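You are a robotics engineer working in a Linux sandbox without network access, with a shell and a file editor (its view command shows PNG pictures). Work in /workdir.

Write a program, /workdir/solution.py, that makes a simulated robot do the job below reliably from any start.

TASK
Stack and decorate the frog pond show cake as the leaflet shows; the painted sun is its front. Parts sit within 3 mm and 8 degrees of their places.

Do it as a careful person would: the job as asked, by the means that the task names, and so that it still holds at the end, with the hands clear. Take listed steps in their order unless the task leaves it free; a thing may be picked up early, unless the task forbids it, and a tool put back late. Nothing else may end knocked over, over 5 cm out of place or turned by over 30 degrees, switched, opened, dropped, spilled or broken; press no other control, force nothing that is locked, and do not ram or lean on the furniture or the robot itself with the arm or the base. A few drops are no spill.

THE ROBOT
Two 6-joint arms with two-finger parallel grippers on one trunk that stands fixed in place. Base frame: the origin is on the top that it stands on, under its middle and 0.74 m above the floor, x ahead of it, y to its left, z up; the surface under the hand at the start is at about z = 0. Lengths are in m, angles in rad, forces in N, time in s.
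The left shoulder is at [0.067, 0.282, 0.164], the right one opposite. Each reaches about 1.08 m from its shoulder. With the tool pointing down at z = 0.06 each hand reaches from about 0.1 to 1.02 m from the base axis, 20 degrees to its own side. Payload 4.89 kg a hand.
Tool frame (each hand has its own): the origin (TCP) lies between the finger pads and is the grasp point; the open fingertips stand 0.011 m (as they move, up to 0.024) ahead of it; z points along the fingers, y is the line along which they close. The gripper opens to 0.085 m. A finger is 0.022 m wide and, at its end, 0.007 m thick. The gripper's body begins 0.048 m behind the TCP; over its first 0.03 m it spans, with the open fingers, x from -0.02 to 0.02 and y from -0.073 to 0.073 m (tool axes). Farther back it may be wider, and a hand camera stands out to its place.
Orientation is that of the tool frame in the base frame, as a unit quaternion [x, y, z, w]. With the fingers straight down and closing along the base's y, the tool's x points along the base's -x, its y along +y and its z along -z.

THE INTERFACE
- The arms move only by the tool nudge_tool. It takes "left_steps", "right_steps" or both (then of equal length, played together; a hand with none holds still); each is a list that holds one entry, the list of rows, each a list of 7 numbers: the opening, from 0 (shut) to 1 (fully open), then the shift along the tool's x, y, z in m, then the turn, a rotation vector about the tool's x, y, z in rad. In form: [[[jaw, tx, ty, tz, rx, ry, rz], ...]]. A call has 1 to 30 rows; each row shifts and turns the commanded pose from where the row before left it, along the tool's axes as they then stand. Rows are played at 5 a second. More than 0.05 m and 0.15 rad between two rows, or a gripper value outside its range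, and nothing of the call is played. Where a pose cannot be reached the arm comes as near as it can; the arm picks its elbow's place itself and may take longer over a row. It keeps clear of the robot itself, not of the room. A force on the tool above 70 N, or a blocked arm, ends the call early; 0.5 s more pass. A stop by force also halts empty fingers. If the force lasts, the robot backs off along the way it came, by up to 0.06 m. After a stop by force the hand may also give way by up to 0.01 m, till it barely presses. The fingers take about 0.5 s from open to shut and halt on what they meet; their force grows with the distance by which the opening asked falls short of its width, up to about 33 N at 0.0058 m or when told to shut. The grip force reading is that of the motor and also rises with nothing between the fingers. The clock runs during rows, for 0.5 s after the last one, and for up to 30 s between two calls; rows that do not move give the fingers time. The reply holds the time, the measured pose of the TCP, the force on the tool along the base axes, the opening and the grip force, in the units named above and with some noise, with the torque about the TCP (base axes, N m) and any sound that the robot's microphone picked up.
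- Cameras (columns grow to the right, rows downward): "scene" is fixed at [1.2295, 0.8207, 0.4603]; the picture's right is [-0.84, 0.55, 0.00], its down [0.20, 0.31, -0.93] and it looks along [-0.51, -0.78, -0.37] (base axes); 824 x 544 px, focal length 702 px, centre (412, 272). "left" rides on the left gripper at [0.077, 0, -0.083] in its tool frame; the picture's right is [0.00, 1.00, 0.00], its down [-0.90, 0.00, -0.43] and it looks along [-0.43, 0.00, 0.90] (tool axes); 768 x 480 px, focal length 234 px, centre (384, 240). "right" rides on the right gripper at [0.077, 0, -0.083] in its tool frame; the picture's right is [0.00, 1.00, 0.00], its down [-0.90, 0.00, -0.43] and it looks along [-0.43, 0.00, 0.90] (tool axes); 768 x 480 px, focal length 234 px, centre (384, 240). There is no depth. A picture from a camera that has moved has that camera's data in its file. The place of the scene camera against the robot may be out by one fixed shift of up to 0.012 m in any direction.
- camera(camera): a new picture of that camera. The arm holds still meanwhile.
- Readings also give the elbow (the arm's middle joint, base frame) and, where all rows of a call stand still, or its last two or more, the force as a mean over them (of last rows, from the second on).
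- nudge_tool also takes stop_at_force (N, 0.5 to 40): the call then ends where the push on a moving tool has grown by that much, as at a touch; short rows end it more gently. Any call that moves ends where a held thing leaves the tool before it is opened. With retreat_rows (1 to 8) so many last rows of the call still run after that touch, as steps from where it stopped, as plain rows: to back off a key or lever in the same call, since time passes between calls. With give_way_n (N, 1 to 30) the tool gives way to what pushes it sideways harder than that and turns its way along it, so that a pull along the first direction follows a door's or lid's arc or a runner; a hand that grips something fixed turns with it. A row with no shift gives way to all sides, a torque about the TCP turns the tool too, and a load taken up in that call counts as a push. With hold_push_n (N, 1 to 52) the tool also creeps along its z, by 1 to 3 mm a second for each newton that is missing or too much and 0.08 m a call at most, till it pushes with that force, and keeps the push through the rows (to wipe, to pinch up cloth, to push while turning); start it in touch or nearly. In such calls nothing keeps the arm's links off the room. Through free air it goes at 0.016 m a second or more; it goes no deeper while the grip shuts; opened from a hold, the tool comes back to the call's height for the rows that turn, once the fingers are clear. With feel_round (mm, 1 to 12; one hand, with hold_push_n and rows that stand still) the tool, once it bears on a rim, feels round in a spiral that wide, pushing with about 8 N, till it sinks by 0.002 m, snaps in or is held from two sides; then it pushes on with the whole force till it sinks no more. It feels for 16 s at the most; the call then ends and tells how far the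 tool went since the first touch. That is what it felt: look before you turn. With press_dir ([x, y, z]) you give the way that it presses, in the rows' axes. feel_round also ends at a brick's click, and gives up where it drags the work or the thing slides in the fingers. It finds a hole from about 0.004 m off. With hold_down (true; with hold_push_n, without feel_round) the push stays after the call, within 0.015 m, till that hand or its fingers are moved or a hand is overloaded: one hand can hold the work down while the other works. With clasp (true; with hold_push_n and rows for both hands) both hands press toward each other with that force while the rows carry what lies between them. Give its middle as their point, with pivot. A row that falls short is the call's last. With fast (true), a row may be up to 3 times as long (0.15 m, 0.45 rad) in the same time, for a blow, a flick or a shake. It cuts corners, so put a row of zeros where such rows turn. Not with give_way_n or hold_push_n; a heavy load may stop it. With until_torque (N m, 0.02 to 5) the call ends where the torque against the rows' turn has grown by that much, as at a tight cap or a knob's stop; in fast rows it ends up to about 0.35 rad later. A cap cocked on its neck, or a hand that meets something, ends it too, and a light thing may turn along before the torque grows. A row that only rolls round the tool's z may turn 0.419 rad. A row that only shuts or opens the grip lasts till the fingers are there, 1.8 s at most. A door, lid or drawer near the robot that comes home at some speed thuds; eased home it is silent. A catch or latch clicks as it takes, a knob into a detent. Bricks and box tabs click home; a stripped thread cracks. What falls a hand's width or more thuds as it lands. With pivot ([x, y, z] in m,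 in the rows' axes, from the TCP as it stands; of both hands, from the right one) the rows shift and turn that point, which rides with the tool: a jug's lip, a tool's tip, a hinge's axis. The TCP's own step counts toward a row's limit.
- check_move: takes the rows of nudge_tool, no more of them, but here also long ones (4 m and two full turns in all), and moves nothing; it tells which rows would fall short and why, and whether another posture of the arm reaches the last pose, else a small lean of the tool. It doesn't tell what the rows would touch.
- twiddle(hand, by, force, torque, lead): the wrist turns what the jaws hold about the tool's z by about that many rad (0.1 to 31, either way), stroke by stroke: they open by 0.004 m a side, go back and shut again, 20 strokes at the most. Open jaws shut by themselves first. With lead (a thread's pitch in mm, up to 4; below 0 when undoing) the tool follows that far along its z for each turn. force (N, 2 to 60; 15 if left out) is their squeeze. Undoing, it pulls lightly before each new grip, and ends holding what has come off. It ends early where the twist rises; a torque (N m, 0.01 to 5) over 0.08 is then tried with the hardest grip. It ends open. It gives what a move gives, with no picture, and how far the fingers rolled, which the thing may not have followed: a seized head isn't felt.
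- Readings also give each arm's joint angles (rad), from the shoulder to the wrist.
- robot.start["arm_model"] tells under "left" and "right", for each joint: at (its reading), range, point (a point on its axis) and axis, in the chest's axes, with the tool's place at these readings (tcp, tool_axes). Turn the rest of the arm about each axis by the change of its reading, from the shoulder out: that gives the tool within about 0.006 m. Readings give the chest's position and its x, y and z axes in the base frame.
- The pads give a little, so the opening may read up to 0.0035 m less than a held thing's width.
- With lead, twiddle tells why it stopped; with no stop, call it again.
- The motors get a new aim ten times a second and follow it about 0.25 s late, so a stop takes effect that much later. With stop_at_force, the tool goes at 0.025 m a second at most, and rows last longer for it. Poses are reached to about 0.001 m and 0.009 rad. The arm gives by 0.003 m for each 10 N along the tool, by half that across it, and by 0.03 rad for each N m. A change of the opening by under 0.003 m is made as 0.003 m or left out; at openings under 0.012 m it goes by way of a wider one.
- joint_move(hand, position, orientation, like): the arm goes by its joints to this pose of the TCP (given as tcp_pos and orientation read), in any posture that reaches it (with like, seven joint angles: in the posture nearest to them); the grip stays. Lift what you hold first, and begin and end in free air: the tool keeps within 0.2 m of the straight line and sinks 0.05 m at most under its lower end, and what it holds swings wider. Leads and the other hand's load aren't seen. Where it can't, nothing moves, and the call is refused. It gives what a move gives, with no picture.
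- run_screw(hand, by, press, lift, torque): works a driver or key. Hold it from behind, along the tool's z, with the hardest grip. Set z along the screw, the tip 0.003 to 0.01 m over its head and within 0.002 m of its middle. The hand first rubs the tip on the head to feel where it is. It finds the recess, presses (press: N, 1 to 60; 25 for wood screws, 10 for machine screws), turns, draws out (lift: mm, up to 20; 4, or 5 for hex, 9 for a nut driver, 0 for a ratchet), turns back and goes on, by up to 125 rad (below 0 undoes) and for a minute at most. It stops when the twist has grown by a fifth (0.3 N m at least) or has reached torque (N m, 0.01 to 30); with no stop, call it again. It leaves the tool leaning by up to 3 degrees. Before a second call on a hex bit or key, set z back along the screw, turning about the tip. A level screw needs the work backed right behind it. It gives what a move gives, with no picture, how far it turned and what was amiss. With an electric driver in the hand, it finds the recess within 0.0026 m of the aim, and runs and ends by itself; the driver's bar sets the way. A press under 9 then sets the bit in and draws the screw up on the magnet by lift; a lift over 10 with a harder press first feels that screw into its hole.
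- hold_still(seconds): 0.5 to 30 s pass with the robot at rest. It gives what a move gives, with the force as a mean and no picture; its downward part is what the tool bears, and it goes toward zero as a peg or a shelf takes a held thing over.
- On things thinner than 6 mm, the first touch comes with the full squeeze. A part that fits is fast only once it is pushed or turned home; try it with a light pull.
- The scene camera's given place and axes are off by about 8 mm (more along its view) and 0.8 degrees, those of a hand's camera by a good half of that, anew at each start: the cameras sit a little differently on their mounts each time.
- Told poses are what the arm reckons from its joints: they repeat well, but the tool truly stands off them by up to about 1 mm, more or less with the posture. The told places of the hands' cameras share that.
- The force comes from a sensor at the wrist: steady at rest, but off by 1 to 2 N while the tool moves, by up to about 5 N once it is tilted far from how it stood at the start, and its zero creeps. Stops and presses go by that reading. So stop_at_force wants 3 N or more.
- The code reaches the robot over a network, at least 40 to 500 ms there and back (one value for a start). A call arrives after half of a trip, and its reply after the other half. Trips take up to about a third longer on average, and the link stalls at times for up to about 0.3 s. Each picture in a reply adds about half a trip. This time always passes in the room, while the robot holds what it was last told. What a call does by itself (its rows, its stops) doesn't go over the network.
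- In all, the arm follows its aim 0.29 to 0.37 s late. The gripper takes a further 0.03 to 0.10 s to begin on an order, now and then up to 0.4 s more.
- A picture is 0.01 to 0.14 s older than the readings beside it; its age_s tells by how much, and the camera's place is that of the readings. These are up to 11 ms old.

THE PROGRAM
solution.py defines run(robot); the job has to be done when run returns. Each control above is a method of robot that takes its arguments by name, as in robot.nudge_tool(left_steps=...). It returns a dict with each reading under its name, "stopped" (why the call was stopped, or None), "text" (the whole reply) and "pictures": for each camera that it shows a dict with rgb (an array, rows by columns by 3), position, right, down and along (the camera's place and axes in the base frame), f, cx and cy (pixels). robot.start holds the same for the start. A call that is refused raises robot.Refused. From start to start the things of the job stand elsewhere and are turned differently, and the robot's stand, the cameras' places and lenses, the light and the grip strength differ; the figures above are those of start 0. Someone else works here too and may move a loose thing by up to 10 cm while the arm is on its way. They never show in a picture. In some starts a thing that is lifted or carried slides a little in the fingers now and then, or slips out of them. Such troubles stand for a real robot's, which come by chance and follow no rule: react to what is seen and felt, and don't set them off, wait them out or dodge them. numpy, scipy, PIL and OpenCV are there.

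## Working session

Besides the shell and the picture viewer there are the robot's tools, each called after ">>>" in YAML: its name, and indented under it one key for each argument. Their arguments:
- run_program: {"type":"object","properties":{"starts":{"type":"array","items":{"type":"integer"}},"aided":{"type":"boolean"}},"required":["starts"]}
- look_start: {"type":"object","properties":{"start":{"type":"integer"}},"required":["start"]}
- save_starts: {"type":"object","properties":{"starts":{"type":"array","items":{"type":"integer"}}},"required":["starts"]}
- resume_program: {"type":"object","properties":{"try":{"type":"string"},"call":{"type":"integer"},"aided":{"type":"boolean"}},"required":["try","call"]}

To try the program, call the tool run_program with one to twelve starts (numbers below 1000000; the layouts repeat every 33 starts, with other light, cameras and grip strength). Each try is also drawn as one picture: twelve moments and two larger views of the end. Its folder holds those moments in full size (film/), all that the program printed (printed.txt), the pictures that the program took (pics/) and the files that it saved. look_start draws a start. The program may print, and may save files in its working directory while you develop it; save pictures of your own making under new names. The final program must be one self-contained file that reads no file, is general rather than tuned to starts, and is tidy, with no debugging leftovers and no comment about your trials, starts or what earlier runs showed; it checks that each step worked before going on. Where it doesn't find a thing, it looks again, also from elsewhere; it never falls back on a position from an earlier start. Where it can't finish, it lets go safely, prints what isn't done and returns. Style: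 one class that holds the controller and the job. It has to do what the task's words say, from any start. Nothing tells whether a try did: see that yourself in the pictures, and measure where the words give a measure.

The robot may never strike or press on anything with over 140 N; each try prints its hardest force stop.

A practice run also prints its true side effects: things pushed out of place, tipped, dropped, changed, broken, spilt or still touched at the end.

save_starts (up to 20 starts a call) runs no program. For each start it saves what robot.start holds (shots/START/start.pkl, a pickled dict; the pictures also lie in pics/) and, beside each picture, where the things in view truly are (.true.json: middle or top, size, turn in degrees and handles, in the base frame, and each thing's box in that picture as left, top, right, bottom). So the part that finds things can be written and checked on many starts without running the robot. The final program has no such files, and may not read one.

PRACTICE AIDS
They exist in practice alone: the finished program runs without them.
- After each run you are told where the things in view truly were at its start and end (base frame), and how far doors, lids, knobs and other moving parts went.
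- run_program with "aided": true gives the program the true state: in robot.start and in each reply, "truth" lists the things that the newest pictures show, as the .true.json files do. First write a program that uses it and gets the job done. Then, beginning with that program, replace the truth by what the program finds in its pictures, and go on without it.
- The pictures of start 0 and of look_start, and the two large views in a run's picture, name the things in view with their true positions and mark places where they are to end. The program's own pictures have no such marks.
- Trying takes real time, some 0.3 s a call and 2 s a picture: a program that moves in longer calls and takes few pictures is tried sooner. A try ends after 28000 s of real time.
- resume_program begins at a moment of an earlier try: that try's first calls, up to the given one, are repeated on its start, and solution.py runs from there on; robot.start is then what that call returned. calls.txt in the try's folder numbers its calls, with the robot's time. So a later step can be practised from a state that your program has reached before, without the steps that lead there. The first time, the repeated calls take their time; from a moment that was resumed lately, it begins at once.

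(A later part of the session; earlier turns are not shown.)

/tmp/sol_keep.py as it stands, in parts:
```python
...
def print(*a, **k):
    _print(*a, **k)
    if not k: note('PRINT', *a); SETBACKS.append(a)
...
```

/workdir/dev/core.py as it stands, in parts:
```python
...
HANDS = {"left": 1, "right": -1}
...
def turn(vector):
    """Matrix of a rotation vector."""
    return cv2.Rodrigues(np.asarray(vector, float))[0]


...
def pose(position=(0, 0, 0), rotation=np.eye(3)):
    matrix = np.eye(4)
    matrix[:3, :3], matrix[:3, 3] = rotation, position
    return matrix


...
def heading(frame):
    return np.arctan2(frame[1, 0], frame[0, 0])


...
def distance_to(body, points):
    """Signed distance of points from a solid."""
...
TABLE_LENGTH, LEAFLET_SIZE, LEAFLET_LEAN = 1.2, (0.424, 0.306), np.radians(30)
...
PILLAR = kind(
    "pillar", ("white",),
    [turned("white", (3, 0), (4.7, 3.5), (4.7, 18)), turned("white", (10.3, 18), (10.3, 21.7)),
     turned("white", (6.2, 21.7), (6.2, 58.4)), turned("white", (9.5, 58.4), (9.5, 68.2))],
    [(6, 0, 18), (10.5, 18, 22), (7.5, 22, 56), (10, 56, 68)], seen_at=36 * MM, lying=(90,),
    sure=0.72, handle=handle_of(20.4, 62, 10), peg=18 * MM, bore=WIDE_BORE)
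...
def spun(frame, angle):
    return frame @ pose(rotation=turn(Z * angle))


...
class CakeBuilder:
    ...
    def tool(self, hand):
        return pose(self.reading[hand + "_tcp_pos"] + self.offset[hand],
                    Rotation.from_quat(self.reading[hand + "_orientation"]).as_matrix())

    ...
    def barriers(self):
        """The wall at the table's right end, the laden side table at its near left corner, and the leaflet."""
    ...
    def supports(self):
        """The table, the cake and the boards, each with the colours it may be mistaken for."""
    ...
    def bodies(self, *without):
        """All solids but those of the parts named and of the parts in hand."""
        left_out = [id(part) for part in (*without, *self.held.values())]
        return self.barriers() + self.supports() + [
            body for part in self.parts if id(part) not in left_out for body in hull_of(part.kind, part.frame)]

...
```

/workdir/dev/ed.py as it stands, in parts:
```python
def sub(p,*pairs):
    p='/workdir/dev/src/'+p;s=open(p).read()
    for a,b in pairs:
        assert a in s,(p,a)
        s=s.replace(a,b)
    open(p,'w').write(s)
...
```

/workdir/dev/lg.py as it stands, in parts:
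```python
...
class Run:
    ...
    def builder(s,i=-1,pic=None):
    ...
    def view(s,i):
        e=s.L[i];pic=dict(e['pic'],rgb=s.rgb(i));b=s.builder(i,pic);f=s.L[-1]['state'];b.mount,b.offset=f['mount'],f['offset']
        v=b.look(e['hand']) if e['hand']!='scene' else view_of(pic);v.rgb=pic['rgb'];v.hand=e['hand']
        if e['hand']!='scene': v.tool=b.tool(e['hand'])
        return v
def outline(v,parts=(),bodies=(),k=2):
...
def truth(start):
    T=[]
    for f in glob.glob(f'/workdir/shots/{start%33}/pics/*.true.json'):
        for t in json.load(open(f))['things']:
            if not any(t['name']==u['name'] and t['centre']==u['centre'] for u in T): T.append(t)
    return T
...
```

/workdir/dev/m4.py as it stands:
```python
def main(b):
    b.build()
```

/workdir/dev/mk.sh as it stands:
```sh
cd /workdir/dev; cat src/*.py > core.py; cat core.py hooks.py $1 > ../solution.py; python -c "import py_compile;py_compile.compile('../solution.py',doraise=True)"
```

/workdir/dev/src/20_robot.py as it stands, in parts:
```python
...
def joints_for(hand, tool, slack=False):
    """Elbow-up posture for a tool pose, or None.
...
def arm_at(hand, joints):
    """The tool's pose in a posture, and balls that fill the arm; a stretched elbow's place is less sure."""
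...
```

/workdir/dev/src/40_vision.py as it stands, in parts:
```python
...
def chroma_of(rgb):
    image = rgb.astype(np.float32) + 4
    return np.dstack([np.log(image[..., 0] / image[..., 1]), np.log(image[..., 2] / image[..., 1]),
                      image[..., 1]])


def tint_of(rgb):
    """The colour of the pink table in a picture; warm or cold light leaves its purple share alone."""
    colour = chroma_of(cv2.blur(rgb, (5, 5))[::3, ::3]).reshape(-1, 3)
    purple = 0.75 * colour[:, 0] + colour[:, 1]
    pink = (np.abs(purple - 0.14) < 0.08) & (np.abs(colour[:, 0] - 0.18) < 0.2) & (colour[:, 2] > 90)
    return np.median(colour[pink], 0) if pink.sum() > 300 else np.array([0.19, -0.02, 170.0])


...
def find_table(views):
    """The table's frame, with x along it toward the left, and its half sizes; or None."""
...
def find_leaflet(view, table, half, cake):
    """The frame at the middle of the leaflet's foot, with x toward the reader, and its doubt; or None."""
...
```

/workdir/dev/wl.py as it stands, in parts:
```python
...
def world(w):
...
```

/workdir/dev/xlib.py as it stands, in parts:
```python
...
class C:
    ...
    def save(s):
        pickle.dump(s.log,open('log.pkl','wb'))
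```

```bash
cd /workdir/dev; grep "PICK.*pillar\|UNBLOCK\|LEAFLET" ../runs/017_start60/notes.txt | cut -c1-130; python - <<'E'
from wl import *
for t in truth(27):
    if 'pillar' in t['name'] or 'tier' in t['name'] or 'base' in t['name']: print(t['name'],t['centre'],t.get('tilt'))
b=world(27);print(b.table.frame[:3,3],b.table.half,b.leaflet.frame[:3,3])
for p in b.parts:
    if p.kind is PILLAR: print(p.frame[:3,3],p.frame[:3,2])
E
```

```text
PICK 42-54 pic20 right pillar [ 677.1 -429.9    0. ] 0.0 sc 0.95 lean 15 spin 90 gap 20.1 Fz -1.2
PICK 66-75 pic24 right pillar [ 788.6 -343.3    0. ] 0.0 sc 0.93 lean 0 spin 90 gap 19.5 Fz -0.6
PICK 86-97 pic28 right pillar [ 903.9 -292.2    0. ] 0.0 sc 0.91 lean 15 spin 90 gap 20.1 Fz 0.1
PICK 108-119 pic32 right pillar [ 640.1 -126.6    0. ] 0.0 sc 0.87 lean 15 spin 90 gap 20.5 Fz -0.1
LEAFLET left [ 0.0545 -0.0319  0.    ] [ 23.4 -28.3   0. ] -7.3 0.0026536824129877734
UNBLOCK left   11.1 cpu 100
show cake base [0.794, 0.002, 0.041] 0
middle cake tier [0.911, -0.439, 0.047] 0
small cake tier [1.008, -0.225, 0.023] 0
cake pillar [0.676, -0.43, 0.034] 0
cake pillar [0.639, -0.128, 0.034] 0
cake pillar [0.788, -0.344, 0.034] 0
cake pillar [0.903, -0.293, 0.034] 0
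[0.7053 0.0058 0.    ] [0.6006 0.335 ] [ 0.5668 -0.0293  0.    ]
[ 0.9033 -0.2931  0.    ] [0. 0. 1.]
[ 0.7884 -0.344   0.    ] [0. 0. 1.]
[ 1.0136 -0.4547  0.0105] [0.2732 0.962  0.    ]
[ 1.0339 -0.3432  0.0105] [-0.1619 -0.9868  0.    ]
```

```bash
cd /workdir/dev; sh mk.sh m4.py
```

```text
(no output)
```

>>> run_program:
  starts: [95,98,88,68,69,70]

```text
start 95: the program ran to its end; ended at 1180 s after 494 calls; force stops 0; side effects: none; picture: runs/022_start95/film.png
truly, at the start (base frame, m): show cake base middle [0.815, 0.029, 0.041], turned 179.0 degrees; middle cake tier middle [0.682, -0.307, 0.047], turned 160.0 degrees; small cake tier middle [0.976, -0.239, 0.023], turned 140.0 degrees; cake candle middle [0.876, -0.187, 0.043], turned 90.0 degrees; cake candle middle [0.876, -0.133, 0.043], turned 90.0 degrees; cake candle middle [0.822, -0.187, 0.043], turned 90.0 degrees; cake candle middle [0.822, -0.133, 0.043], turned 90.0 degrees; cake pillar middle [0.802, -0.287, 0.034], turned 139.0 degrees; cake pillar middle [0.626, -0.059, 0.034], turned 163.0 degrees; cake pillar middle [0.868, -0.406, 0.034], turned 173.0 degrees; cake pillar middle [0.905, -0.292, 0.034], turned 151.0 degrees; sugar lily pad middle [0.849, 0.199, 0.014], turned 12.0 degrees; sugar lily pad middle [0.949, 0.198, 0.014], turned 179.0 degrees; sugar lily pad middle [0.976, 0.092, 0.014], turned -111.0 degrees; sugar water lily middle [0.98, 0.307, 0.018], turned -113.0 degrees; sugar water lily middle [0.673, 0.194, 0.018], turned 114.0 degrees
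truly, at the end (base frame, m): show cake base middle [0.815, 0.029, 0.041], turned 179.0 degrees; middle cake tier middle [0.815, 0.03, 0.171], turned 178.0 degrees; small cake tier middle [0.815, 0.031, 0.209], turned 134.0 degrees; cake candle middle [0.854, 0.029, 0.204], turned 103.0 degrees; cake candle middle [0.775, 0.032, 0.204], turned 61.0 degrees; cake candle middle [0.816, 0.071, 0.204], turned -2.0 degrees; cake pillar middle [0.787, 0.058, 0.098], turned 134.0 degrees; cake pillar middle [0.844, 0.057, 0.098], turned 147.0 degrees; cake pillar middle [0.786, 0.002, 0.098], turned 170.0 degrees; cake pillar middle [0.842, 0.001, 0.098], turned 125.0 degrees; sugar lily pad middle [0.738, 0.03, 0.078], turned 25.0 degrees; sugar lily pad middle [0.792, 0.103, 0.078], turned 146.0 degrees; sugar lily pad middle [0.878, 0.073, 0.078], turned -145.0 degrees; sugar water lily middle [0.892, 0.028, 0.082], turned -159.0 degrees; sugar water lily middle [0.84, 0.102, 0.082], turned 23.0 degrees; sugar water lily middle [0.753, 0.076, 0.082], turned 176.0 degrees
setback: the left hand was stopped: stopped in row 3 (left hand): the arm was blocked (upper arm on something outside); the commanded pose is now the measured one

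start 98: the program ran to its end; ended at 1231 s after 478 calls; force stops 0; side effects: show lily3 on the floor; picture: runs/022_start98/film.png
truly, at the start (base frame, m): show cake base middle [0.587, 0.038, 0.041], turned 7.0 degrees; middle cake tier middle [0.55, -0.412, 0.047], turned 143.0 degrees; small cake tier middle [0.745, -0.375, 0.023], turned 133.0 degrees; cake candle middle [0.636, -0.233, 0.043], turned 75.0 degrees; cake candle middle [0.65, -0.181, 0.043], turned 75.0 degrees; cake candle middle [0.584, -0.22, 0.043], turned 75.0 degrees; cake candle middle [0.598, -0.167, 0.043], turned 75.0 degrees; cake pillar middle [0.775, -0.246, 0.034], turned 154.0 degrees; cake pillar middle [0.76, -0.01, 0.034], turned -173.0 degrees; cake pillar middle [0.637, -0.307, 0.034], turned -1.0 degrees; cake pillar middle [0.756, -0.139, 0.034], turned -116.0 degrees; sugar lily pad middle [0.569, 0.472, 0.014], turned -53.0 degrees; sugar lily pad middle [0.762, 0.079, 0.014], turned 54.0 degrees; sugar lily pad middle [0.782, 0.207, 0.014], turned 33.0 degrees; sugar water lily middle [0.699, 0.455, 0.018], turned 111.0 degrees; sugar water lily middle [0.41, 0.033, 0.018], turned 114.0 degrees
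truly, at the end (base frame, m): show cake base middle [0.587, 0.038, 0.041], turned 7.0 degrees; middle cake tier middle [0.55, -0.412, 0.047], turned 143.0 degrees; small cake tier middle [0.745, -0.375, 0.023], turned 133.0 degrees; cake candle middle [0.636, -0.233, 0.043], turned 75.0 degrees; cake candle middle [0.65, -0.181, 0.043], turned 75.0 degrees; cake candle middle [0.584, -0.22, 0.043], turned 75.0 degrees; cake candle middle [0.598, -0.167, 0.043], turned 75.0 degrees; cake pillar middle [0.562, 0.007, 0.098], turned 162.0 degrees; cake pillar middle [0.556, 0.063, 0.098], turned -180.0 degrees; cake pillar middle [0.618, 0.013, 0.098], turned -9.0 degrees; cake pillar middle [0.611, 0.069, 0.098], turned -124.0 degrees; sugar lily pad middle [0.663, 0.047, 0.078], turned -57.0 degrees; sugar lily pad middle [0.531, -0.015, 0.078], turned 43.0 degrees; sugar lily pad middle [0.62, -0.032, 0.078], turned 86.0 degrees; sugar water lily middle [0.511, 0.028, 0.082], turned 43.0 degrees; sugar water lily middle [0.573, -0.038, 0.082], turned 61.0 degrees
setback: the water lily is not where it was
setback: the left hand was stopped: stopped in row 6 (left hand): the held thing left the tool; the commanded pose is now the measured one
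setback: the left hand has no clear way
setback: the left hand has no clear way
setback: the left hand has no clear way
setback: the left hand has no clear way
setback: nothing bears the part
setback: nothing bears the part
setback: no water lily can be found and gripped
setback: no water lily can be found and gripped
setback: no water lily can be found and gripped
setback: no water lily can be found and gripped
^^^^^^^^^^^^^^^^^^^^^^^^^^^^^^^^^^^^^^^^^^^^^^^^^^
  File "solution.py", line 2248, in f
    if s.b.reading['time'] > 2100 or len(SETBACKS) > 11: raise RuntimeError('practice cap')
                                                         ^^^^^^^^^^^^^^^^^^^^^^^^^^^^^^^^^^
RuntimeError: practice cap

start 88: the program ran to its end; ended at 959 s after 468 calls; force stops 0; side effects: none; picture: runs/022_start88/film.png
truly, at the start (base frame, m): show cake base middle [0.74, 0.065, 0.041], turned 88.0 degrees; middle cake tier middle [0.656, -0.328, 0.047], turned 93.0 degrees; small cake tier middle [0.925, -0.108, 0.023], turned -108.0 degrees; cake candle middle [0.839, -0.162, 0.043], turned 91.0 degrees; cake candle middle [0.838, -0.108, 0.043], turned 91.0 degrees; cake candle middle [0.785, -0.163, 0.043], turned 91.0 degrees; cake candle middle [0.784, -0.109, 0.043], turned 91.0 degrees; cake pillar middle [0.78, -0.253, 0.034], turned 6.0 degrees; cake pillar middle [0.585, -0.011, 0.034], turned -123.0 degrees; cake pillar middle [0.596, -0.089, 0.034], turned 147.0 degrees; cake pillar middle [0.811, -0.312, 0.034], turned 29.0 degrees; sugar lily pad middle [0.912, 0.047, 0.014], turned -49.0 degrees; sugar lily pad middle [0.579, 0.199, 0.014], turned 143.0 degrees; sugar lily pad middle [0.806, 0.436, 0.014], turned -76.0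 degrees; sugar water lily middle [0.688, 0.496, 0.018], turned 99.0 degrees; sugar water lily middle [0.579, 0.337, 0.018], turned -78.0 degrees
truly, at the end (base frame, m): show cake base middle [0.74, 0.065, 0.041], turned 88.0 degrees; middle cake tier middle [0.741, 0.066, 0.171], turned 179.0 degrees; small cake tier middle [0.741, 0.066, 0.209], turned -108.0 degrees; cake candle middle [0.742, 0.105, 0.204], turned 135.0 degrees; cake candle middle [0.74, 0.026, 0.204], turned 120.0 degrees; cake candle middle [0.78, 0.064, 0.204], turned 46.0 degrees; cake candle middle [0.7, 0.066, 0.204], turned 60.0 degrees; cake pillar middle [0.711, 0.038, 0.098], turned 4.0 degrees; cake pillar middle [0.769, 0.092, 0.098], turned -125.0 degrees; cake pillar middle [0.713, 0.094, 0.098], turned 146.0 degrees; cake pillar middle [0.767, 0.036, 0.098], turned 27.0 degrees; sugar lily pad middle [0.784, 0.001, 0.078], turned -35.0 degrees; sugar lily pad middle [0.815, 0.086, 0.078], turned 142.0 degrees; sugar lily pad middle [0.743, 0.142, 0.078], turned -78.0 degrees; sugar water lily middle [0.788, 0.126, 0.082], turned -68.0 degrees; sugar water lily middle [0.812, 0.038, 0.082], turned -80.0 degrees

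start 68: the program ran to its end; ended at 13 s after 7 calls; force stops 0; side effects: none; picture: runs/022_start68/film.png
truly, at the start (base frame, m): show cake base middle [0.778, 0.042, 0.041], turned 93.0 degrees; middle cake tier middle [0.733, -0.343, 0.047], turned 95.0 degrees; small cake tier middle [0.899, -0.262, 0.023], turned 149.0 degrees; cake candle middle [0.876, -0.187, 0.043], turned 90.0 degrees; cake candle middle [0.876, -0.133, 0.043], turned 90.0 degrees; cake candle middle [0.822, -0.187, 0.043], turned 90.0 degrees; cake candle middle [0.822, -0.133, 0.043], turned 90.0 degrees; cake pillar middle [0.62, -0.164, 0.034], turned -163.0 degrees; cake pillar middle [0.57, -0.179, 0.034], turned 147.0 degrees; cake pillar middle [0.622, -0.123, 0.034], turned 163.0 degrees; cake pillar middle [0.636, 0.224, 0.034], turned 177.0 degrees; sugar lily pad middle [0.701, 0.166, 0.014], turned -114.0 degrees; sugar lily pad middle [0.987, 0.345, 0.014], turned -35.0 degrees; sugar lily pad middle [0.972, 0.419, 0.014], turned -90.0 degrees; sugar water lily middle [0.95, -0.031, 0.018], turned 160.0 degrees; sugar water lily middle [0.716, 0.471, 0.018], turned 154.0 degrees
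truly, at the end (base frame, m): show cake base middle [0.778, 0.042, 0.041], turned 93.0 degrees; middle cake tier middle [0.733, -0.343, 0.047], turned 95.0 degrees; small cake tier middle [0.899, -0.262, 0.023], turned 149.0 degrees; cake candle middle [0.876, -0.187, 0.043], turned 90.0 degrees; cake candle middle [0.876, -0.133, 0.043], turned 90.0 degrees; cake candle middle [0.822, -0.187, 0.043], turned 90.0 degrees; cake candle middle [0.822, -0.133, 0.043], turned 90.0 degrees; cake pillar middle [0.62, -0.164, 0.034], turned -163.0 degrees; cake pillar middle [0.57, -0.179, 0.034], turned 147.0 degrees; cake pillar middle [0.622, -0.123, 0.034], turned 163.0 degrees; cake pillar middle [0.636, 0.224, 0.034], turned 177.0 degrees; sugar lily pad middle [0.701, 0.166, 0.014], turned -114.0 degrees; sugar lily pad middle [0.987, 0.345, 0.014], turned -35.0 degrees; sugar lily pad middle [0.972, 0.419, 0.014], turned -90.0 degrees; sugar water lily middle [0.95, -0.031, 0.018], turned 160.0 degrees; sugar water lily middle [0.716, 0.471, 0.018], turned 154.0 degrees
giving up: the left camera could not be calibrated
setback: the left hand has no clear way
not done: 1 x middle tier
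not done: 1 x small tier
not done: 3 x bulrush
not done: 4 x candle
not done: 4 x pillar
not done: 3 x water lily
not done: 3 x lily pad
not done: 1 x frog

start 69: the program ran to its end; ended at 2087 s after 1123 calls; force stops 0; side effects: none; picture: runs/022_start69/film.png
truly, at the start (base frame, m): show cake base middle [0.783, 0.048, 0.041], turned 90.0 degrees; middle cake tier middle [0.597, -0.306, 0.047], turned -159.0 degrees; small cake tier middle [0.756, -0.286, 0.023], turned -160.0 degrees; cake candle middle [0.853, -0.181, 0.043], turned 86.0 degrees; cake candle middle [0.857, -0.127, 0.043], turned 86.0 degrees; cake candle middle [0.799, -0.177, 0.043], turned 86.0 degrees; cake candle middle [0.803, -0.123, 0.043], turned 86.0 degrees; cake pillar middle [0.906, -0.259, 0.034], turned -68.0 degrees; cake pillar middle [0.632, 0.096, 0.034], turned 12.0 degrees; cake pillar middle [0.978, -0.044, 0.034], turned -36.0 degrees; cake pillar middle [0.689, -0.257, 0.01], turned 1.0 degrees; sugar lily pad middle [0.595, 0.407, 0.014], turned -147.0 degrees; sugar lily pad middle [0.727, 0.479, 0.014], turned -149.0 degrees; sugar lily pad middle [0.853, 0.493, 0.014], turned 72.0 degrees; sugar water lily middle [0.88, 0.41, 0.023], turned 171.0 degrees; sugar water lily middle [0.65, 0.253, 0.018], turned 161.0 degrees
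truly, at the end (base frame, m): show cake base middle [0.783, 0.048, 0.041], turned 90.0 degrees; middle cake tier middle [0.785, 0.048, 0.171], turned -90.0 degrees; small cake tier middle [0.785, 0.047, 0.209], turned -161.0 degrees; cake candle middle [0.825, 0.047, 0.204], turned 41.0 degrees; cake candle middle [0.745, 0.048, 0.204], turned 54.0 degrees; cake candle middle [0.785, 0.088, 0.204], turned 26.0 degrees; cake pillar middle [0.756, 0.076, 0.098], turned -68.0 degrees; cake pillar middle [0.812, 0.075, 0.098], turned 12.0 degrees; cake pillar middle [0.812, 0.02, 0.098], turned -20.0 degrees; cake pillar middle [0.756, 0.02, 0.098], turned -150.0 degrees; sugar lily pad middle [0.856, 0.072, 0.078], turned -178.0 degrees; sugar lily pad middle [0.784, 0.124, 0.078], turned -134.0 degrees; sugar lily pad middle [0.829, -0.015, 0.078], turned -33.0 degrees; sugar water lily middle [0.856, 0.024, 0.082], turned 0.0 degrees; sugar water lily middle [0.828, 0.11, 0.082], turned 11.0 degrees; sugar frog middle [0.785, 0.047, 0.243], turned 90.0 degrees
setback: the hole was not found
setback: the hole was not found
setback: the hole was not found
setback: the hole was not found
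setback: a part has been moved

start 70: the program ran to its end; ended at 1206 s after 513 calls; force stops 0; side effects: none; picture: runs/022_start70/film.png
truly, at the start (base frame, m): show cake base middle [0.785, 0.055, 0.041], turned 90.0 degrees; middle cake tier middle [0.896, -0.366, 0.047], turned -111.0 degrees; small cake tier middle [0.958, -0.063, 0.023], turned 113.0 degrees; cake candle middle [0.868, -0.168, 0.043], turned 96.0 degrees; cake candle middle [0.863, -0.114, 0.043], turned 96.0 degrees; cake candle middle [0.815, -0.173, 0.043], turned 96.0 degrees; cake candle middle [0.809, -0.119, 0.043], turned 96.0 degrees; cake pillar middle [0.781, -0.267, 0.034], turned 150.0 degrees; cake pillar middle [0.857, -0.256, 0.034], turned -70.0 degrees; cake pillar middle [0.627, 0.184, 0.034], turned 38.0 degrees; cake pillar middle [0.961, -0.157, 0.034], turned -45.0 degrees; sugar lily pad middle [0.96, 0.239, 0.014], turned 91.0 degrees; sugar lily pad middle [0.694, 0.206, 0.014], turned 80.0 degrees; sugar lily pad middle [0.782, 0.463, 0.014], turned 90.0 degrees; sugar water lily middle [0.962, 0.095, 0.018], turned -180.0 degrees; sugar water lily middle [0.971, 0.385, 0.018], turned -101.0 degrees
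truly, at the end (base frame, m): show cake base middle [0.785, 0.055, 0.041], turned 90.0 degrees; middle cake tier middle [0.784, 0.056, 0.171], turned 0.0 degrees; small cake tier middle [0.784, 0.056, 0.209], turned 112.0 degrees; cake candle middle [0.784, 0.096, 0.204], turned 129.0 degrees; cake candle middle [0.743, 0.056, 0.204], turned 67.0 degrees; cake candle middle [0.824, 0.056, 0.204], turned 52.0 degrees; cake candle middle [0.784, 0.016, 0.204], turned 126.0 degrees; cake pillar middle [0.757, 0.027, 0.098], turned 152.0 degrees; cake pillar middle [0.813, 0.027, 0.098], turned -69.0 degrees; cake pillar middle [0.757, 0.083, 0.098], turned 37.0 degrees; cake pillar middle [0.813, 0.083, 0.098], turned -74.0 degrees; sugar lily pad middle [0.858, 0.079, 0.078], turned 106.0 degrees; sugar lily pad middle [0.785, 0.132, 0.078], turned 80.0 degrees; sugar lily pad middle [0.831, -0.008, 0.078], turned -29.0 degrees; sugar water lily middle [0.859, 0.031, 0.082], turned -164.0 degrees; sugar water lily middle [0.785, -0.022, 0.082], turned -72.0 degrees
setback: the water lily is not where it was
```

```bash
cd /workdir/dev; cat src/70_survey.py; cat ../runs/022_start68/notes.txt | head; cat ../runs/022_start68/calls.txt
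```

```text
    # ------------------------------------------------------------ getting to know the table

    def rough_cake(self):
        """The cake's frame from the scene camera, or else from hands raised over the table."""
        frame = find_cake(view_of(self.robot.camera(camera="scene")["pictures"]["scene"]))
        for hand in HANDS:
            if frame is None:
                frame = find_cake(self.look(hand))
        if frame is None:
            raise Setback("the cake is not to be seen")
        return frame

    def overview(self, hand, shift):
        """A view of the whole table from above the leaflet."""
        position = self.cake.frame[:3, 3] * (1, 0, 0) + (-0.17, HANDS[hand] * 0.15, 0.41) + shift
        self.travel(hand, pose(np.maximum(position, (0.4, -1, 0)), pointing_down(0)))
        return self.look(hand)

    def find_surroundings(self, views):
        """Place the table, with the wall at its right end, and the leaflet."""
        table = find_table(views)
        leaflets = list(filter(None, (find_leaflet(view, *table, self.cake.frame) for view in views))) if table else []
        if leaflets:
            self.table = Record(frame=table[0], half=table[1])
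            self.leaflet = min(leaflets, key=lambda leaflet: leaflet.doubt)
            self.leaflet.home = self.leaflet.frame

    def cake_holes_in(self, views):
        """The cake's holes in those of some views that show the cake where the latest one does."""
        fits = [fit for fit in (cake_in(view, heading(self.cake.frame)) for view in views) if len(fit[1]) >= 6]
        if fits:
            self.cake.frame = pose((*fits[-1][0][:2, 3], CAKE_TOP), fits[-1][0][:3, :3])
        return [item for frame, found in fits if np.linalg.norm((frame - self.cake.frame)[:2, 3]) < 0.018 for item in found]

    def calibrate(self, hand, views):
        """Find a camera's error on its mount from the cake's holes; returns these and more views."""
        known = self.cake.frame[:3, 3] if any(offset.any() for offset in self.offset.values()) else None
        angles = [(0, -0.3 * Y), (1.4, 0.2 * X), (-1.4, -0.2 * X)]
        for twist, tilt in angles:
            views = views + self.look_at(hand, self.cake.frame[:3, 3], yaws=(twist,), tilt=tilt, distance=0.17)
        views = views + self.look_round(hand)
        for twist, tilt in angles + [(0, 0.1 * X), (0.7, -0.2 * Y), (-0.7, -0.2 * Y), (1.8, -0.2 * Y)]:
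            found = self.cake_holes_in(views)
            turns = [heading(view.told) for view, _, _ in found]
            if len(found) >= 40 and np.ptp(np.unwrap(turns)) > 1.5:
                mount, frame, miss = fit_mount(found, self.cake.frame)
                if miss < 0.35 and np.linalg.norm(turn_of(mount[:3, :3])) < 0.04:
                    break
                for view in views:
                    view.frame = view.told
            views = views + self.look_at(hand, self.cake.frame[:3, 3], yaws=(twist,), tilt=tilt, distance=0.17)
        else:
            raise Setback(f"the {hand} camera could not be calibrated")
        agrees = known is not None and np.linalg.norm((known - frame[:3, 3])[:2]) < 0.005
        self.offset[hand] = known - frame[:3, 3] if agrees else Z * (CAKE_TOP - frame[2, 3])
        self.mount[hand], self.cake.frame = mount, shifted(frame, self.offset[hand])
        for view in views:
            view.told = shifted(view.told, self.offset[hand])
            view.frame = view.told @ mount
        return views

    def look_round(self, hand):
        return [view for point, yaws in self.lookouts(hand)[:3] for view in self.look_at(hand, point, yaws=yaws, distance=0.27)]

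    def lookouts(self, hand):
        """Points of the table for a hand to look at, with the hand's turn for each."""
        side = HANDS[hand]
        spots = [(-0.14, 0.3, 0), (0.14, 0.3, 0), (0.2, 0.1, 1.2), (-0.17, 0.1, 1.2), (0.2, 0.36, -1.2),
                 (0, 0.42, 1.2), (-0.25, 0.38, 0.8), (0, 0.18, -1.2)]
        return [(self.cake.frame[:3, 3] * (1, 0, 0) + (x, side * y, 0.02),
                 (side * yaw, side * yaw + 0.6, side * yaw - 0.6, -side * yaw)) for x, y, yaw in spots]

    def survey(self):
        """Calibrate both cameras and find everything on the table."""
        for hand in HANDS:
            tool = self.tool(hand)
            self.move(hand, [shifted(tool, Z * (0.42 - tool[2, 3]))], still=0)
        self.cake = Record(frame=self.rough_cake())
        views, overviews = [], []
        for hand in HANDS:
            own = []
            for shift in ((0, 0, 0), (-0.06, -0.08 * HANDS[hand], 0.03), (0.06, 0.08 * HANDS[hand], 0.03)):
                own.append(self.overview(hand, shift))
                if views:
                    break
                frame, found = cake_in(own[-1])
                if len(found) >= 3:
                    self.cake.frame = pose((*frame[:2, 3], CAKE_TOP), frame[:3, :3])
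                    self.find_surroundings(own)
                if self.leaflet is not None:
                    break
            else:
                raise Setback("the table or the leaflet is not to be seen")
            views, overviews = views + self.calibrate(hand, own), overviews + own
            self.find_surroundings(overviews)
        if any(self.cake_strayed(view) for view in views):
            self.check_supports("right", self.look_at("right", self.cake.frame[:3, 3], distance=0.25))
            views = [view for view in views if not self.cake_strayed(view)]
            views += self.look_round("right") + self.look_round("left")
        spots = [(hand, *spot) for hand in HANDS for spot in self.lookouts(hand)[3:]]
        for pattern in BOARDS:
            frame = find_board(views, pattern)
            for hand, point, yaws in spots:
                if frame is None:
                    views += self.look_at(hand, point, yaws=yaws, distance=0.27)
                    frame = find_board(views[-2:], pattern)
            if frame is not None:
                self.boards.append(Record(frame=frame, half=pattern.half, height=pattern.height, holes=pattern.holes))
        self.search(spots, views)

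    def missing(self):
        """The kind of each part whose place is not known."""
        return [part_kind for part_kind, count in STOCK
                for _ in range(count - sum(part.kind is part_kind for part in self.parts))]

    def search(self, spots, views):
        """Find the missing parts in some views, looking closer at doubtful ones and on at further spots."""
        spots, checked = list(spots), []
        while True:
            self.discover(views)
            doubtful = [part for part in self.loose() if part.score < part.kind.sure and len(checked) < 8
                        and all(np.linalg.norm(carry(part.frame, part.kind.middle) - point) > 0.03 for point in checked)]
            if doubtful:
                checked.append(carry(doubtful[0].frame, doubtful[0].kind.middle))
                for yaws in ((0.9, 0.4, 0), (-0.9, -0.4, 1.6)):
                    views = views + self.look_at(self.hands_for(checked[-1])[0], checked[-1], yaws=yaws, distance=0.19)
                self.forget(doubtful[0])
            elif self.missing() and spots:
                hand, point, yaws = min(spots, key=lambda spot: spot[0] != self.side_of(self.missing()[0]))
                spots = [spot for spot in spots if spot[1] is not point]
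                views = views + self.look_at(hand, point, yaws=yaws, distance=0.27)
            else:
                break
        self.unseen = len(self.missing())

    def hands_for(self, point):
        """Both hands, the one on a point's side first."""
        return sorted(HANDS, key=lambda hand: -HANDS[hand] * point[1])

    def side_of(self, part_kind):
        """The hand on whose side a missing part is likelier: where it was last seen, or where its fellows are."""
        if self.last_seen is not None:
            return self.hands_for(self.last_seen)[0]
        return self.hands_for(sum((part.frame[:3, 3] for part in self.parts if part.kind is part_kind), np.zeros(3)))[0]

    def search_again(self):
        """Look round the place where a part was last seen, then over the whole table."""
        point = self.cake.frame[:3, 3] if self.last_seen is None else self.last_seen
        hand = self.hands_for(point)[0]
        views = [view for yaws in ((0.6, 0, 1.2), (-0.9, -1.4, -0.4))
                 for view in self.look_at(hand, point, yaws=yaws, distance=0.27)]
        self.check_supports(hand, views[-1:])
        spots = [(hand, *spot) for hand in HANDS for spot in self.lookouts(hand)]
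        self.search(sorted(spots, key=lambda spot: np.linalg.norm(spot[1] - point)),
                    [view for view in views if not self.cake_strayed(view)])

    def discover(self, views):
        """Add the missing parts that these views show, the clearest first."""
        unsure = []
        for colour in dict.fromkeys(colour for part_kind in self.missing() for colour in part_kind.signs):
            tried = []
            for point in blobs(views, colour, self.bodies()) if self.wanted(colour) else ():
                if self.wanted(colour) and self.in_the_open(point) and all(
                        np.linalg.norm(point - other) > 0.01 for other in tried):
                    tried.append(point)
                    part = self.identify(views, point, colour)
                    if part and part.score > part.kind.sure:
                        self.adopt(part)
                    elif part and part.score > part.kind.likeness:
                        unsure.append(part)
        for part in sorted(unsure, key=lambda part: -part.score / part.kind.sure):
            self.adopt(part)

    def identify(self, views, point, colour):
        """The part that shows a colour at a point; if none of its kind is missing, it may oust a less likely one."""
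        part = recognise(views, point, kinds_showing(colour), self.bodies(), self.ground)
        if part and all(part.kind is not part_kind for part_kind in self.missing()):
            rivals = [other for other in self.loose()
                      if other.kind is part.kind and max(other.score, part.kind.sure) < part.score - 0.03]
            if not rivals:
                return recognise(views, point, self.wanted(colour), self.bodies(), self.ground)
            self.forget(min(rivals, key=lambda other: other.score))
        return part

    def wanted(self, colour):
        """The missing kinds that can be spotted by a colour."""
        return [part_kind for part_kind in kinds_showing(colour) if any(part_kind is other for other in self.missing())]

    def in_the_open(self, point):
        """Whether a point lies over the table and in nothing that is known."""
        return (min(distance_to(body, point) for body in self.bodies()) > MM
                and min(distance_to(body, point) for body in self.barriers()) > 0.012
                and (np.abs(carry(inverse(self.table.frame), point)[:2]) < self.table.half).all())

    def adopt(self, part):
        if any(part.kind is part_kind for part_kind in self.missing()) and self.in_the_open(
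                carry(part.frame, Z * part.kind.seen_at)):
            self.parts.append(Record(**vars(part), placed=False))

PRINT giving up: the left camera could not be calibrated
PRINT setback: the left hand has no clear way
PRINT not done: 1 x middle tier
PRINT not done: 1 x small tier
PRINT not done: 3 x bulrush
PRINT not done: 4 x candle
PRINT not done: 4 x pillar
PRINT not done: 3 x water lily
PRINT not done: 3 x lily pad
PRINT not done: 1 x frog
1 1.3 s nudge_tool
2 3.0 s nudge_tool
3 3.4 s camera
4 6.5 s nudge_tool
5 9.0 s nudge_tool
6 9.4 s camera
7 13.2 s nudge_tool
```

```bash
cd /workdir/dev; cat > e9.py <<'E'
from lg import *
r=Run('022_start68');b=r.builder(-1)
print(b.cake.frame[:3,3],b.table.frame[:3,3],b.table.half,np.degrees(heading(b.table.frame)),b.leaflet.frame[:3,3],np.degrees(heading(b.leaflet.frame)),b.leaflet.doubt)
for h in HANDS:
    j=joints_for(h,b.tool(h),slack=True);S=b.bodies();arm=arm_at(h,j)[1];D=np.array([distance_to(s,arm[:,:3])-arm[:,3] for s in S]);a,k=np.unravel_index(D.argmin(),D.shape);print(h,b.tool(h)[:3,3],j,a,k,D.min())
v=r.view(1);Image.fromarray(outline(v,[],b.barriers()+b.supports()[:1],2)).resize((1152,720)).save('/workdir/v/a.png')
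E
python e9.py; grep -n "def find_table" -A75 src/40_vision.py
```

```text
[0.7724 0.044  0.082 ] [ 0.6834 -0.0928  0.    ] [0.4627 0.3372] 90.77423602342606 [0.5603 0.067  0.    ] -2.581105198765602 0.0052203754759516385
left [0.6063 0.1503 0.4103] [-0.2362  0.2603  1.1118 -0.0024 -0.0015 -0.2382] 1 9 -0.026
right [ 0.3697 -0.2802  0.4203] [ 0.0186 -0.3974  1.6927  0.002   0.      0.0206] 0 66 0.0850329980885942
217:def find_table(views):
218-    """The table's frame, with x along it toward the left, and its half sizes; or None."""
219-    share, _, points = table_plan(views, "table")
220-    region = next(regions(opened(share > 0.4, 5)), None)
221-    if region is None:
222-        return None
223-    frame, half = rectangle(points[region])
224-    if 2 * half[0] > TABLE_LENGTH + 0.05:
225-        return None
226-    return (frame if frame[1, 0] > 0 else frame @ pose(rotation=turn(Z * np.pi))), half
227-
228-
229-def find_leaflet(view, table, half, cake):
230-    """The frame at the middle of the leaflet's foot, with x toward the reader, and its doubt; or None."""
231-    colour, valid, points = plan_view(view, pose(cake[:3, 3] * (1, 1, 0) - 0.27 * X), (0.16, 0.4), 0.002)
232-    on_table = np.abs(carry(inverse(table), points)[..., 0]) < half[0] - 0.02
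233-    off_cake = np.linalg.norm((points - cake[:3, 3])[..., :2], axis=-1) > 0.135
234-    paper = valid & on_table & off_cake & (matte(colour, "table") < 0.5)
235-    plain = ndimage.binary_fill_holes(paper & (np.abs(colour[..., 1]) < 0.2))
236-    region = next(regions(ndimage.binary_opening(plain, np.ones((11, 11)))), None)
237-    if region is None:
238-        return None
239-    columns = np.flatnonzero(region.any(1))
240-    front = np.array([points[row, np.flatnonzero(region[row])[-1], :2] for row in columns])
241-    best = np.zeros(len(front), bool)
242-    for first in range(0, len(front) - 60, 8):
243-        along = unit(front[first + 60] - front[first])
244-        near = np.abs((front - front[first]) @ (along[1], -along[0])) < 0.003
245-        best = max(best, near, key=np.sum)
246-    if best.sum() < 100:
247-        return None
248-    foot = front[best]
249-    slope, offset = np.polyfit(foot[:, 1], foot[:, 0], 1)
250-    doubt = abs(np.ptp(foot[:, 1]) * np.hypot(1, slope) - LEAFLET_SIZE[0]) / 2
251-    y = (foot[:, 1].min() + foot[:, 1].max()) / 2
252-    return Record(frame=pose((offset + slope * y, y, 0), turn(-Z * np.arctan(slope))), doubt=doubt) if doubt < 0.05 else None
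253-
254-
255-def find_board(views, board):
256-    """The frame in the top of a wooden board, or None."""
257-    share, _, points = table_plan(views, "wood", board.height)
258-    for region in regions(opened(ndimage.binary_closing(share > 0.5, iterations=2), 5)):
259-        frame, half = rectangle(points[region])
260-        if np.abs(half - board.half).max() < 0.015:
261-            fits = [fit_holes(views, frame @ pose(rotation=turn(Z * yaw)), board.holes, (0.008, 0.003))
262-                    for yaw in (0, np.pi)]
263-            fitted, found = max(fits, key=lambda fit: len(fit[1]))
264-            return fitted if len(found) >= 4 else frame
265-    return None
266-
267-
```

View /workdir/v/a.png

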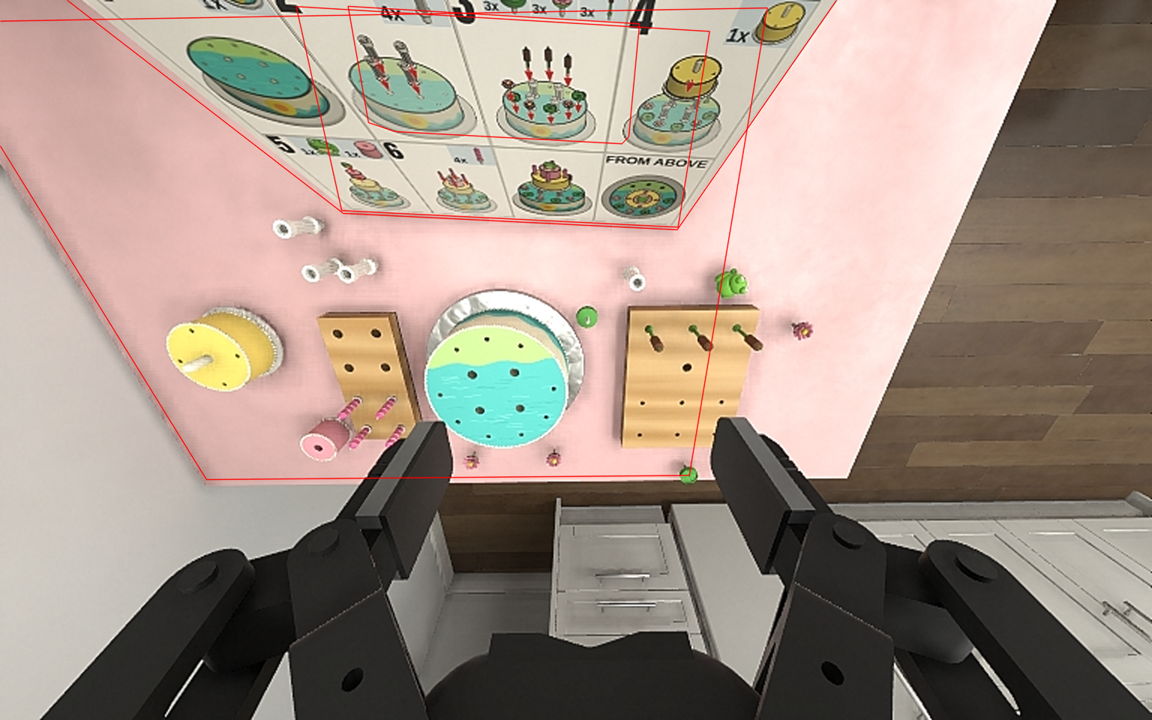

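```bash
cd /workdir/dev; sed -n 1,216p src/40_vision.py
```

```text
# ---------------------------------------------------------------- pictures

def chroma_of(rgb):
    image = rgb.astype(np.float32) + 4
    return np.dstack([np.log(image[..., 0] / image[..., 1]), np.log(image[..., 2] / image[..., 1]),
                      image[..., 1]])


def tint_of(rgb):
    """The colour of the pink table in a picture; warm or cold light leaves its purple share alone."""
    colour = chroma_of(cv2.blur(rgb, (5, 5))[::3, ::3]).reshape(-1, 3)
    purple = 0.75 * colour[:, 0] + colour[:, 1]
    pink = (np.abs(purple - 0.14) < 0.08) & (np.abs(colour[:, 0] - 0.18) < 0.2) & (colour[:, 2] > 90)
    return np.median(colour[pink], 0) if pink.sum() > 300 else np.array([0.19, -0.02, 170.0])


def view_of(picture):
    """A picture with its camera, and its colours taken against the table's."""
    left, _, right = np.linalg.svd(np.column_stack([picture[axis] for axis in ("right", "down", "along")]))
    frame = pose(picture["position"], left @ right)
    tint, colour = tint_of(picture["rgb"]), chroma_of(picture["rgb"])
    colour[..., :2] -= tint[:2]
    colour[..., 2] /= tint[2]
    return Record(told=frame, frame=frame, f=picture["f"], centre=np.array([picture["cx"], picture["cy"]]) - 0.5,
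                  colour=colour, free=np.ones(colour.shape[:2], np.uint8),
                  unclipped=(picture["rgb"][..., 0] < 252).astype(np.uint8))


def matte(colour, name):
    """How far each pixel is of a colour, from 0 to 1."""
    *limits, soft = COLOURS[name]
    result = np.ones(colour.shape[:-1], np.float32)
    for channel, (low, high) in enumerate(limits):
        inside = np.minimum(colour[..., channel] - low, high - colour[..., channel])
        result *= np.clip(inside / soft + 0.5, 0, 1)
    return result


def project(view, points):
    local = (points - view.frame[:3, 3]) @ view.frame[:3, :3]
    return view.centre + view.f * local[..., :2] / np.maximum(local[..., 2:], 0.01)


def sight(view, pixel):
    """The direction in which a pixel looks."""
    return unit(view.frame[:3, :3] @ np.append((pixel - view.centre) / view.f, 1))


def shows(view, point, reach=0.0):
    """Whether a point, or one within reach of it, lies in the picture and clear of the gripper."""
    points = point + reach * np.array([(0, 0, 0), (1, 0, 0), (-1, 0, 0), (0, 1, 0), (0, -1, 0)]) @ view.frame[:3, :3].T
    return ndimage.map_coordinates(view.free, project(view, points)[:, ::-1].T, order=0).any()


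def paint(image, pixels, value):
    """Fill the convex hull of some pixel positions."""
    hull = cv2.convexHull((np.clip(pixels, -30000, 30000) * 8).round().astype(np.int32))
    cv2.fillConvexPoly(image, hull, value, cv2.LINE_8, 3)


def plan_view(view, frame, half, step):
    """A view resampled on a frame's xy plane: colours, where they are valid, and the points."""
    xs, ys = (np.arange(-size, size + step / 2, step) for size in half)
    points = carry(frame, np.dstack([*np.meshgrid(xs, ys), np.zeros((len(ys), len(xs)))]))
    pixels = project(view, points).astype(np.float32)
    colour = cv2.remap(view.colour, pixels, None, cv2.INTER_LINEAR)
    return colour, cv2.remap(view.free, pixels, None, cv2.INTER_NEAREST) > 0, points


def opened(mask, size):
    disc = cv2.getStructuringElement(cv2.MORPH_ELLIPSE, (size, size))
    return cv2.morphologyEx(mask.astype(np.uint8), cv2.MORPH_OPEN, disc) > 0


def regions(mask):
    """The connected regions of a mask, largest first."""
    labels, count = ndimage.label(mask)
    sizes = np.bincount(labels.ravel(), minlength=count + 1)[1:]
    return (labels == 1 + index for index in np.argsort(-sizes))


def rectangle(points):
    """Least rectangle round points on a level: its frame, with x the long way, and half sizes."""
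    (x, y), sizes, degrees = cv2.minAreaRect(points[:, :2].astype(np.float32) / MM)
    yaw = np.radians(degrees) + (np.pi / 2 if sizes[0] < sizes[1] else 0)
    return pose((x * MM, y * MM, points[0, 2]), turn(Z * yaw)), np.sort(sizes)[::-1] * MM / 2


def find_hole(view, frame, hole, search):
    """The pixel at the middle of a dark hole that is expected at a place in a frame, or None."""
    *place, bore = hole
    size, step = bore + search + 2 * MM, 0.3 * MM
    colour, valid, points = plan_view(view, frame @ pose(place), (size, size), step)
    bright = colour[..., 2]
    if not valid.all():
        return None
    ground = np.percentile(bright, 75)
    best = None
    for region in regions(bright < 0.66 * ground):
        share = region.sum() * step ** 2 / (np.pi * bore ** 2)
        if share < 0.45:
            break
        wide = cv2.dilate(region.astype(np.uint8), np.ones((9, 9))) > 0
        rim = (cv2.dilate(wide.astype(np.uint8), np.ones((3, 3))) > 0) & ~wide
        spread = np.linalg.eigvalsh(np.cov(np.argwhere(region).T))
        touches = region[[0, -1]].any() or region[:, [0, -1]].any()
        if share > 1.5 or touches or spread[1] > 1.5 * spread[0] or bright[rim].min() < 0.72 * ground:
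            continue
        weight = wide * np.clip((0.84 - bright / np.median(bright[rim])) / 0.3, 0, 1)
        middle = np.tensordot(weight, points, 2) / weight.sum()
        off = np.linalg.norm(middle - carry(frame, place))
        if best is None or off < best[0]:
            best = off, middle
    return None if best is None else project(view, best[1])


def find_socket(view, frame, hole, search):
    """Like find_hole, for the shallow socket in a pillar's top, which is known by the white ring round it."""
    *place, bore = hole
    step, edge = 0.3 * MM, 30
    colour, valid, points = plan_view(view, frame @ pose(place), (edge * step + search,) * 2, step)
    bright = colour[..., 2] * matte(colour, "white") * valid
    image = np.clip(bright / (np.percentile(bright, 90) + 0.01), 0.6, 1).astype(np.float32)
    radii = np.hypot(*np.mgrid[-edge:edge + 1, -edge:edge + 1]) * step
    rim, disc = np.clip((radii - bore) / MM + 0.5, 0, 1).astype(np.float32), radii < edge * step
    match = np.nan_to_num(cv2.matchTemplate(image, rim, cv2.TM_CCOEFF_NORMED, mask=disc.astype(np.float32)), posinf=0)
    row, column = np.unravel_index(match.argmax(), match.shape)
    inside = 0 < min(row, column) and max(row, column) < len(match) - 1
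    if inside and match.max() > 0.7 and valid[row:, column:][:len(disc), :len(disc)][disc].all():
        return project(view, points[row + edge, column + edge])
    return None


def moved_level(frame, change):
    """A frame shifted by three numbers and turned about the vertical by a fourth."""
    return pose(frame[:3, 3] + change[:3], turn(Z * change[3]) @ frame[:3, :3])


def spot_holes(views, frame, holes, search):
    """The holes of a pattern that views show, each as (view, point in the pattern, pixel)."""
    found = [(view, np.array(hole[:3]), (find_socket if hole[3] == SOCKET_BORE else find_hole)(view, frame, hole, search))
             for view in views for hole in holes]
    return [item for item in found if item[2] is not None]


def hole_misses(found, frame):
    return np.concatenate([project(view, carry(frame, point)) - pixel for view, point, pixel in found])


def fit_holes(views, frame, holes, searches=(0.004, 0.002), leeway=(0.05, 0.05, 0.02, 0.5)):
    """Fit a level pattern of holes to views: its frame and the holes that agree with it."""
    start, found = frame, []
    for search in searches:
        found = spot_holes(views, frame, holes, search)
        if not found:
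            return start, []
        fit = least_squares(
            lambda amounts: np.append(hole_misses(found, moved_level(start, amounts * leeway)), 0.2 * amounts),
            np.zeros(4), loss="soft_l1", f_scale=0.5)
        frame = moved_level(start, fit.x * leeway)
    return frame, [item for item in found if np.linalg.norm(hole_misses([item], frame)) < 1.5]


def fit_mount(found, frame):
    """A camera's error on its mount, a pattern's frame and the miss, from holes seen in several views."""
    def misses(change):
        for view, _, _ in found:
            view.frame = view.told @ pose(change[4:7], turn(change[7:]))
        return np.append(hole_misses(found, moved_level(frame, change)), 30 * change[4:])

    change = np.zeros(10)
    for scale in (3, 0.3):
        change = least_squares(misses, change, loss="cauchy", f_scale=scale, x_scale=0.001).x
    return pose(change[4:7], turn(change[7:])), moved_level(frame, change), np.percentile(np.abs(misses(change)), 80)


def find_cake(view):
    """The cake's rough frame from the colours of its top, or None."""
    step = 0.003
    colour, valid, points = plan_view(view, pose((0.75, 0, CAKE_TOP)), (0.4, 0.45), step)
    top = (matte(colour, "pond") > 0.5) & valid
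    size = 2 * int(0.09 / step) + 1
    disc = cv2.getStructuringElement(cv2.MORPH_ELLIPSE, (size, size)).astype(np.float32)
    cover, water = (cv2.filter2D(mask.astype(np.float32), -1, disc / disc.sum(), borderType=cv2.BORDER_CONSTANT)
                    for mask in (top, top & (matte(colour, "teal") > 0.5)))
    cover *= water > 0.6 * water.max()
    if cover.max() < 0.25:
        return None
    middle = points[np.unravel_index(cover.argmax(), cover.shape)]
    inside = np.linalg.norm(points - middle, axis=-1) < CAKE_RADIUS
    bank = opened(top & inside & (colour[..., 1] < -0.17) & (colour[..., 0] > -0.5), 3)
    if not bank.any():
        return None
    back = points[next(regions(bank))].mean(0) - middle
    return pose(middle, turn(Z * (np.arctan2(back[1], back[0]) - np.pi / 2)))


def cake_in(view, yaw=None, holes=CAKE_HOLES):
    """The cake's frame by the holes in one view, and those holes; its turn may be given roughly."""
    frame = find_cake(view)
    if frame is None:
        return None, []
    yaws = heading(frame) + np.radians((0, -10, 10, -20, 20, -30, 30, -40, 40)) if yaw is None else [yaw]
    return max((fit_holes([view], pose(frame[:3, 3], turn(Z * yaw)), holes, (0.009, 0.003)) for yaw in yaws),
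               key=lambda fit: len(fit[1]))


def table_plan(views, name, height=0.0, step=0.003):
    """Where views show a colour on a level, where they show anything, and the points."""
    votes = seen = 0
    for view in views:
        colour, valid, points = plan_view(view, pose((0.7, 0, height)), (0.55, 0.9), step)
        votes, seen = votes + valid * matte(colour, name), seen + valid
    return votes / np.maximum(seen, 1), seen > 0, points
```

```bash
cd /workdir/dev; python - <<'E'
from ed import *
sub('40_vision.py',
('''    tint, colour = tint_of(picture["rgb"]), chroma_of(picture["rgb"])
    colour[..., :2] -= tint[:2]
''','''    tint, colour = tint_of(picture["rgb"]), chroma_of(picture["rgb"])
    clipped = picture["rgb"][..., 0] >= 252
    bleached = clipped & (colour[..., 0] > 0.02)
    colour[..., :2] -= tint[:2]
'''),
('''                  colour=colour, free=np.ones(colour.shape[:2], np.uint8),
                  unclipped=(picture["rgb"][..., 0] < 252).astype(np.uint8))
''','''                  colour=colour, free=np.ones(colour.shape[:2], np.uint8),
                  unclipped=(~clipped).astype(np.uint8), bleached=bleached)


def unbleached(view):
    """A view in which the red that too much light has cut off is taken to be the table's."""
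    colour = view.colour.copy()
    colour[view.bleached, 0] = 0
    return Record(**{**vars(view), "colour": colour})
'''),
('''    if 2 * half[0] > TABLE_LENGTH + 0.05:
        return None
    return (frame if frame[1, 0] > 0 else frame @ pose(rotation=turn(Z * np.pi))), half
''','''    frame, lacking = frame if frame[1, 0] > 0 else spun(frame, np.pi), TABLE_LENGTH / 2 - half[0]
    if not -0.025 < lacking < 0.2:
        return None
    hidden_end = -np.sign(frame[1, 3]) * (lacking > 0.04)
    return frame @ pose(X * lacking * hidden_end), half + (lacking * abs(hidden_end), 0)
'''))
sub('70_survey.py',('''        table = find_table(views)
''','''        views = [unbleached(view) for view in views]
        table = find_table(views)
'''))
E
sh mk.sh m4.py; cat > e10.py <<'E'
from lg import *
for d in sorted(glob.glob('/workdir/runs/01[5-9]_*'))+sorted(glob.glob('/workdir/runs/022_*')):
    try: r=Run(os.path.basename(d))
    except Exception as e: continue
    I=[i for i,e in enumerate(r.L) if 'overview' in e.get('by',())]
    B=r.builder(min(I[-1]+8,len(r.L)-1))
    if not B.leaflet: continue
    out=[]
    for i in I:
        v=r.view(i);u=unbleached(v);t=find_table([u]);l=t and find_leaflet(u,*t,B.cake.frame)
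        out.append('%2d%% '%(100*v.bleached.mean())+('None' if not t else '%s %s'%((t[1]*2e3).round().astype(int),((t[0]-B.table.frame)[:2,3]*1e3).round().astype(int)))+(' L None' if not l else ' L%s d%.0f'%(((l.frame-B.leaflet.home)[:2,3]*1e3).round().astype(int),l.doubt*1e3)))
    print(os.path.basename(d)[-2:],' | '.join(out))
E
python e10.py
```

```text
46  0% [1200  684] [8 0] L[0 0] d4 |  2% [1197  699] [ 0 -2] L[  1 -11] d17
47  0% [1200  684] [1 2] L[0 0] d2 |  0% [1197  696] [-2  0] L[ 0 11] d5
48  0% [1206  634] [20 -1] L[ 0 -1] d4 |  6% [1197  681] [-6  3] L[4 9] d4
49  7% [1197  651] [8 3] L[0 0] d3 |  3% [1200  663] [-1  2] L[0 7] d2
50  0% [1203  620] [ 3 -1] L[0 0] d2 | 10% [1197  624] [ 0 -3] L[1 8] d2
51 11% [1197  642] [7 0] L[ 0 -1] d3 |  0% [1197  663] [0 0] L[1 8] d4Traceback (most recent call last):
  File "/workdir/dev/e10.py", line 6, in <module>
    B=r.builder(min(I[-1]+8,len(r.L)-1))
                    ~^^^^
IndexError: list index out of range
```

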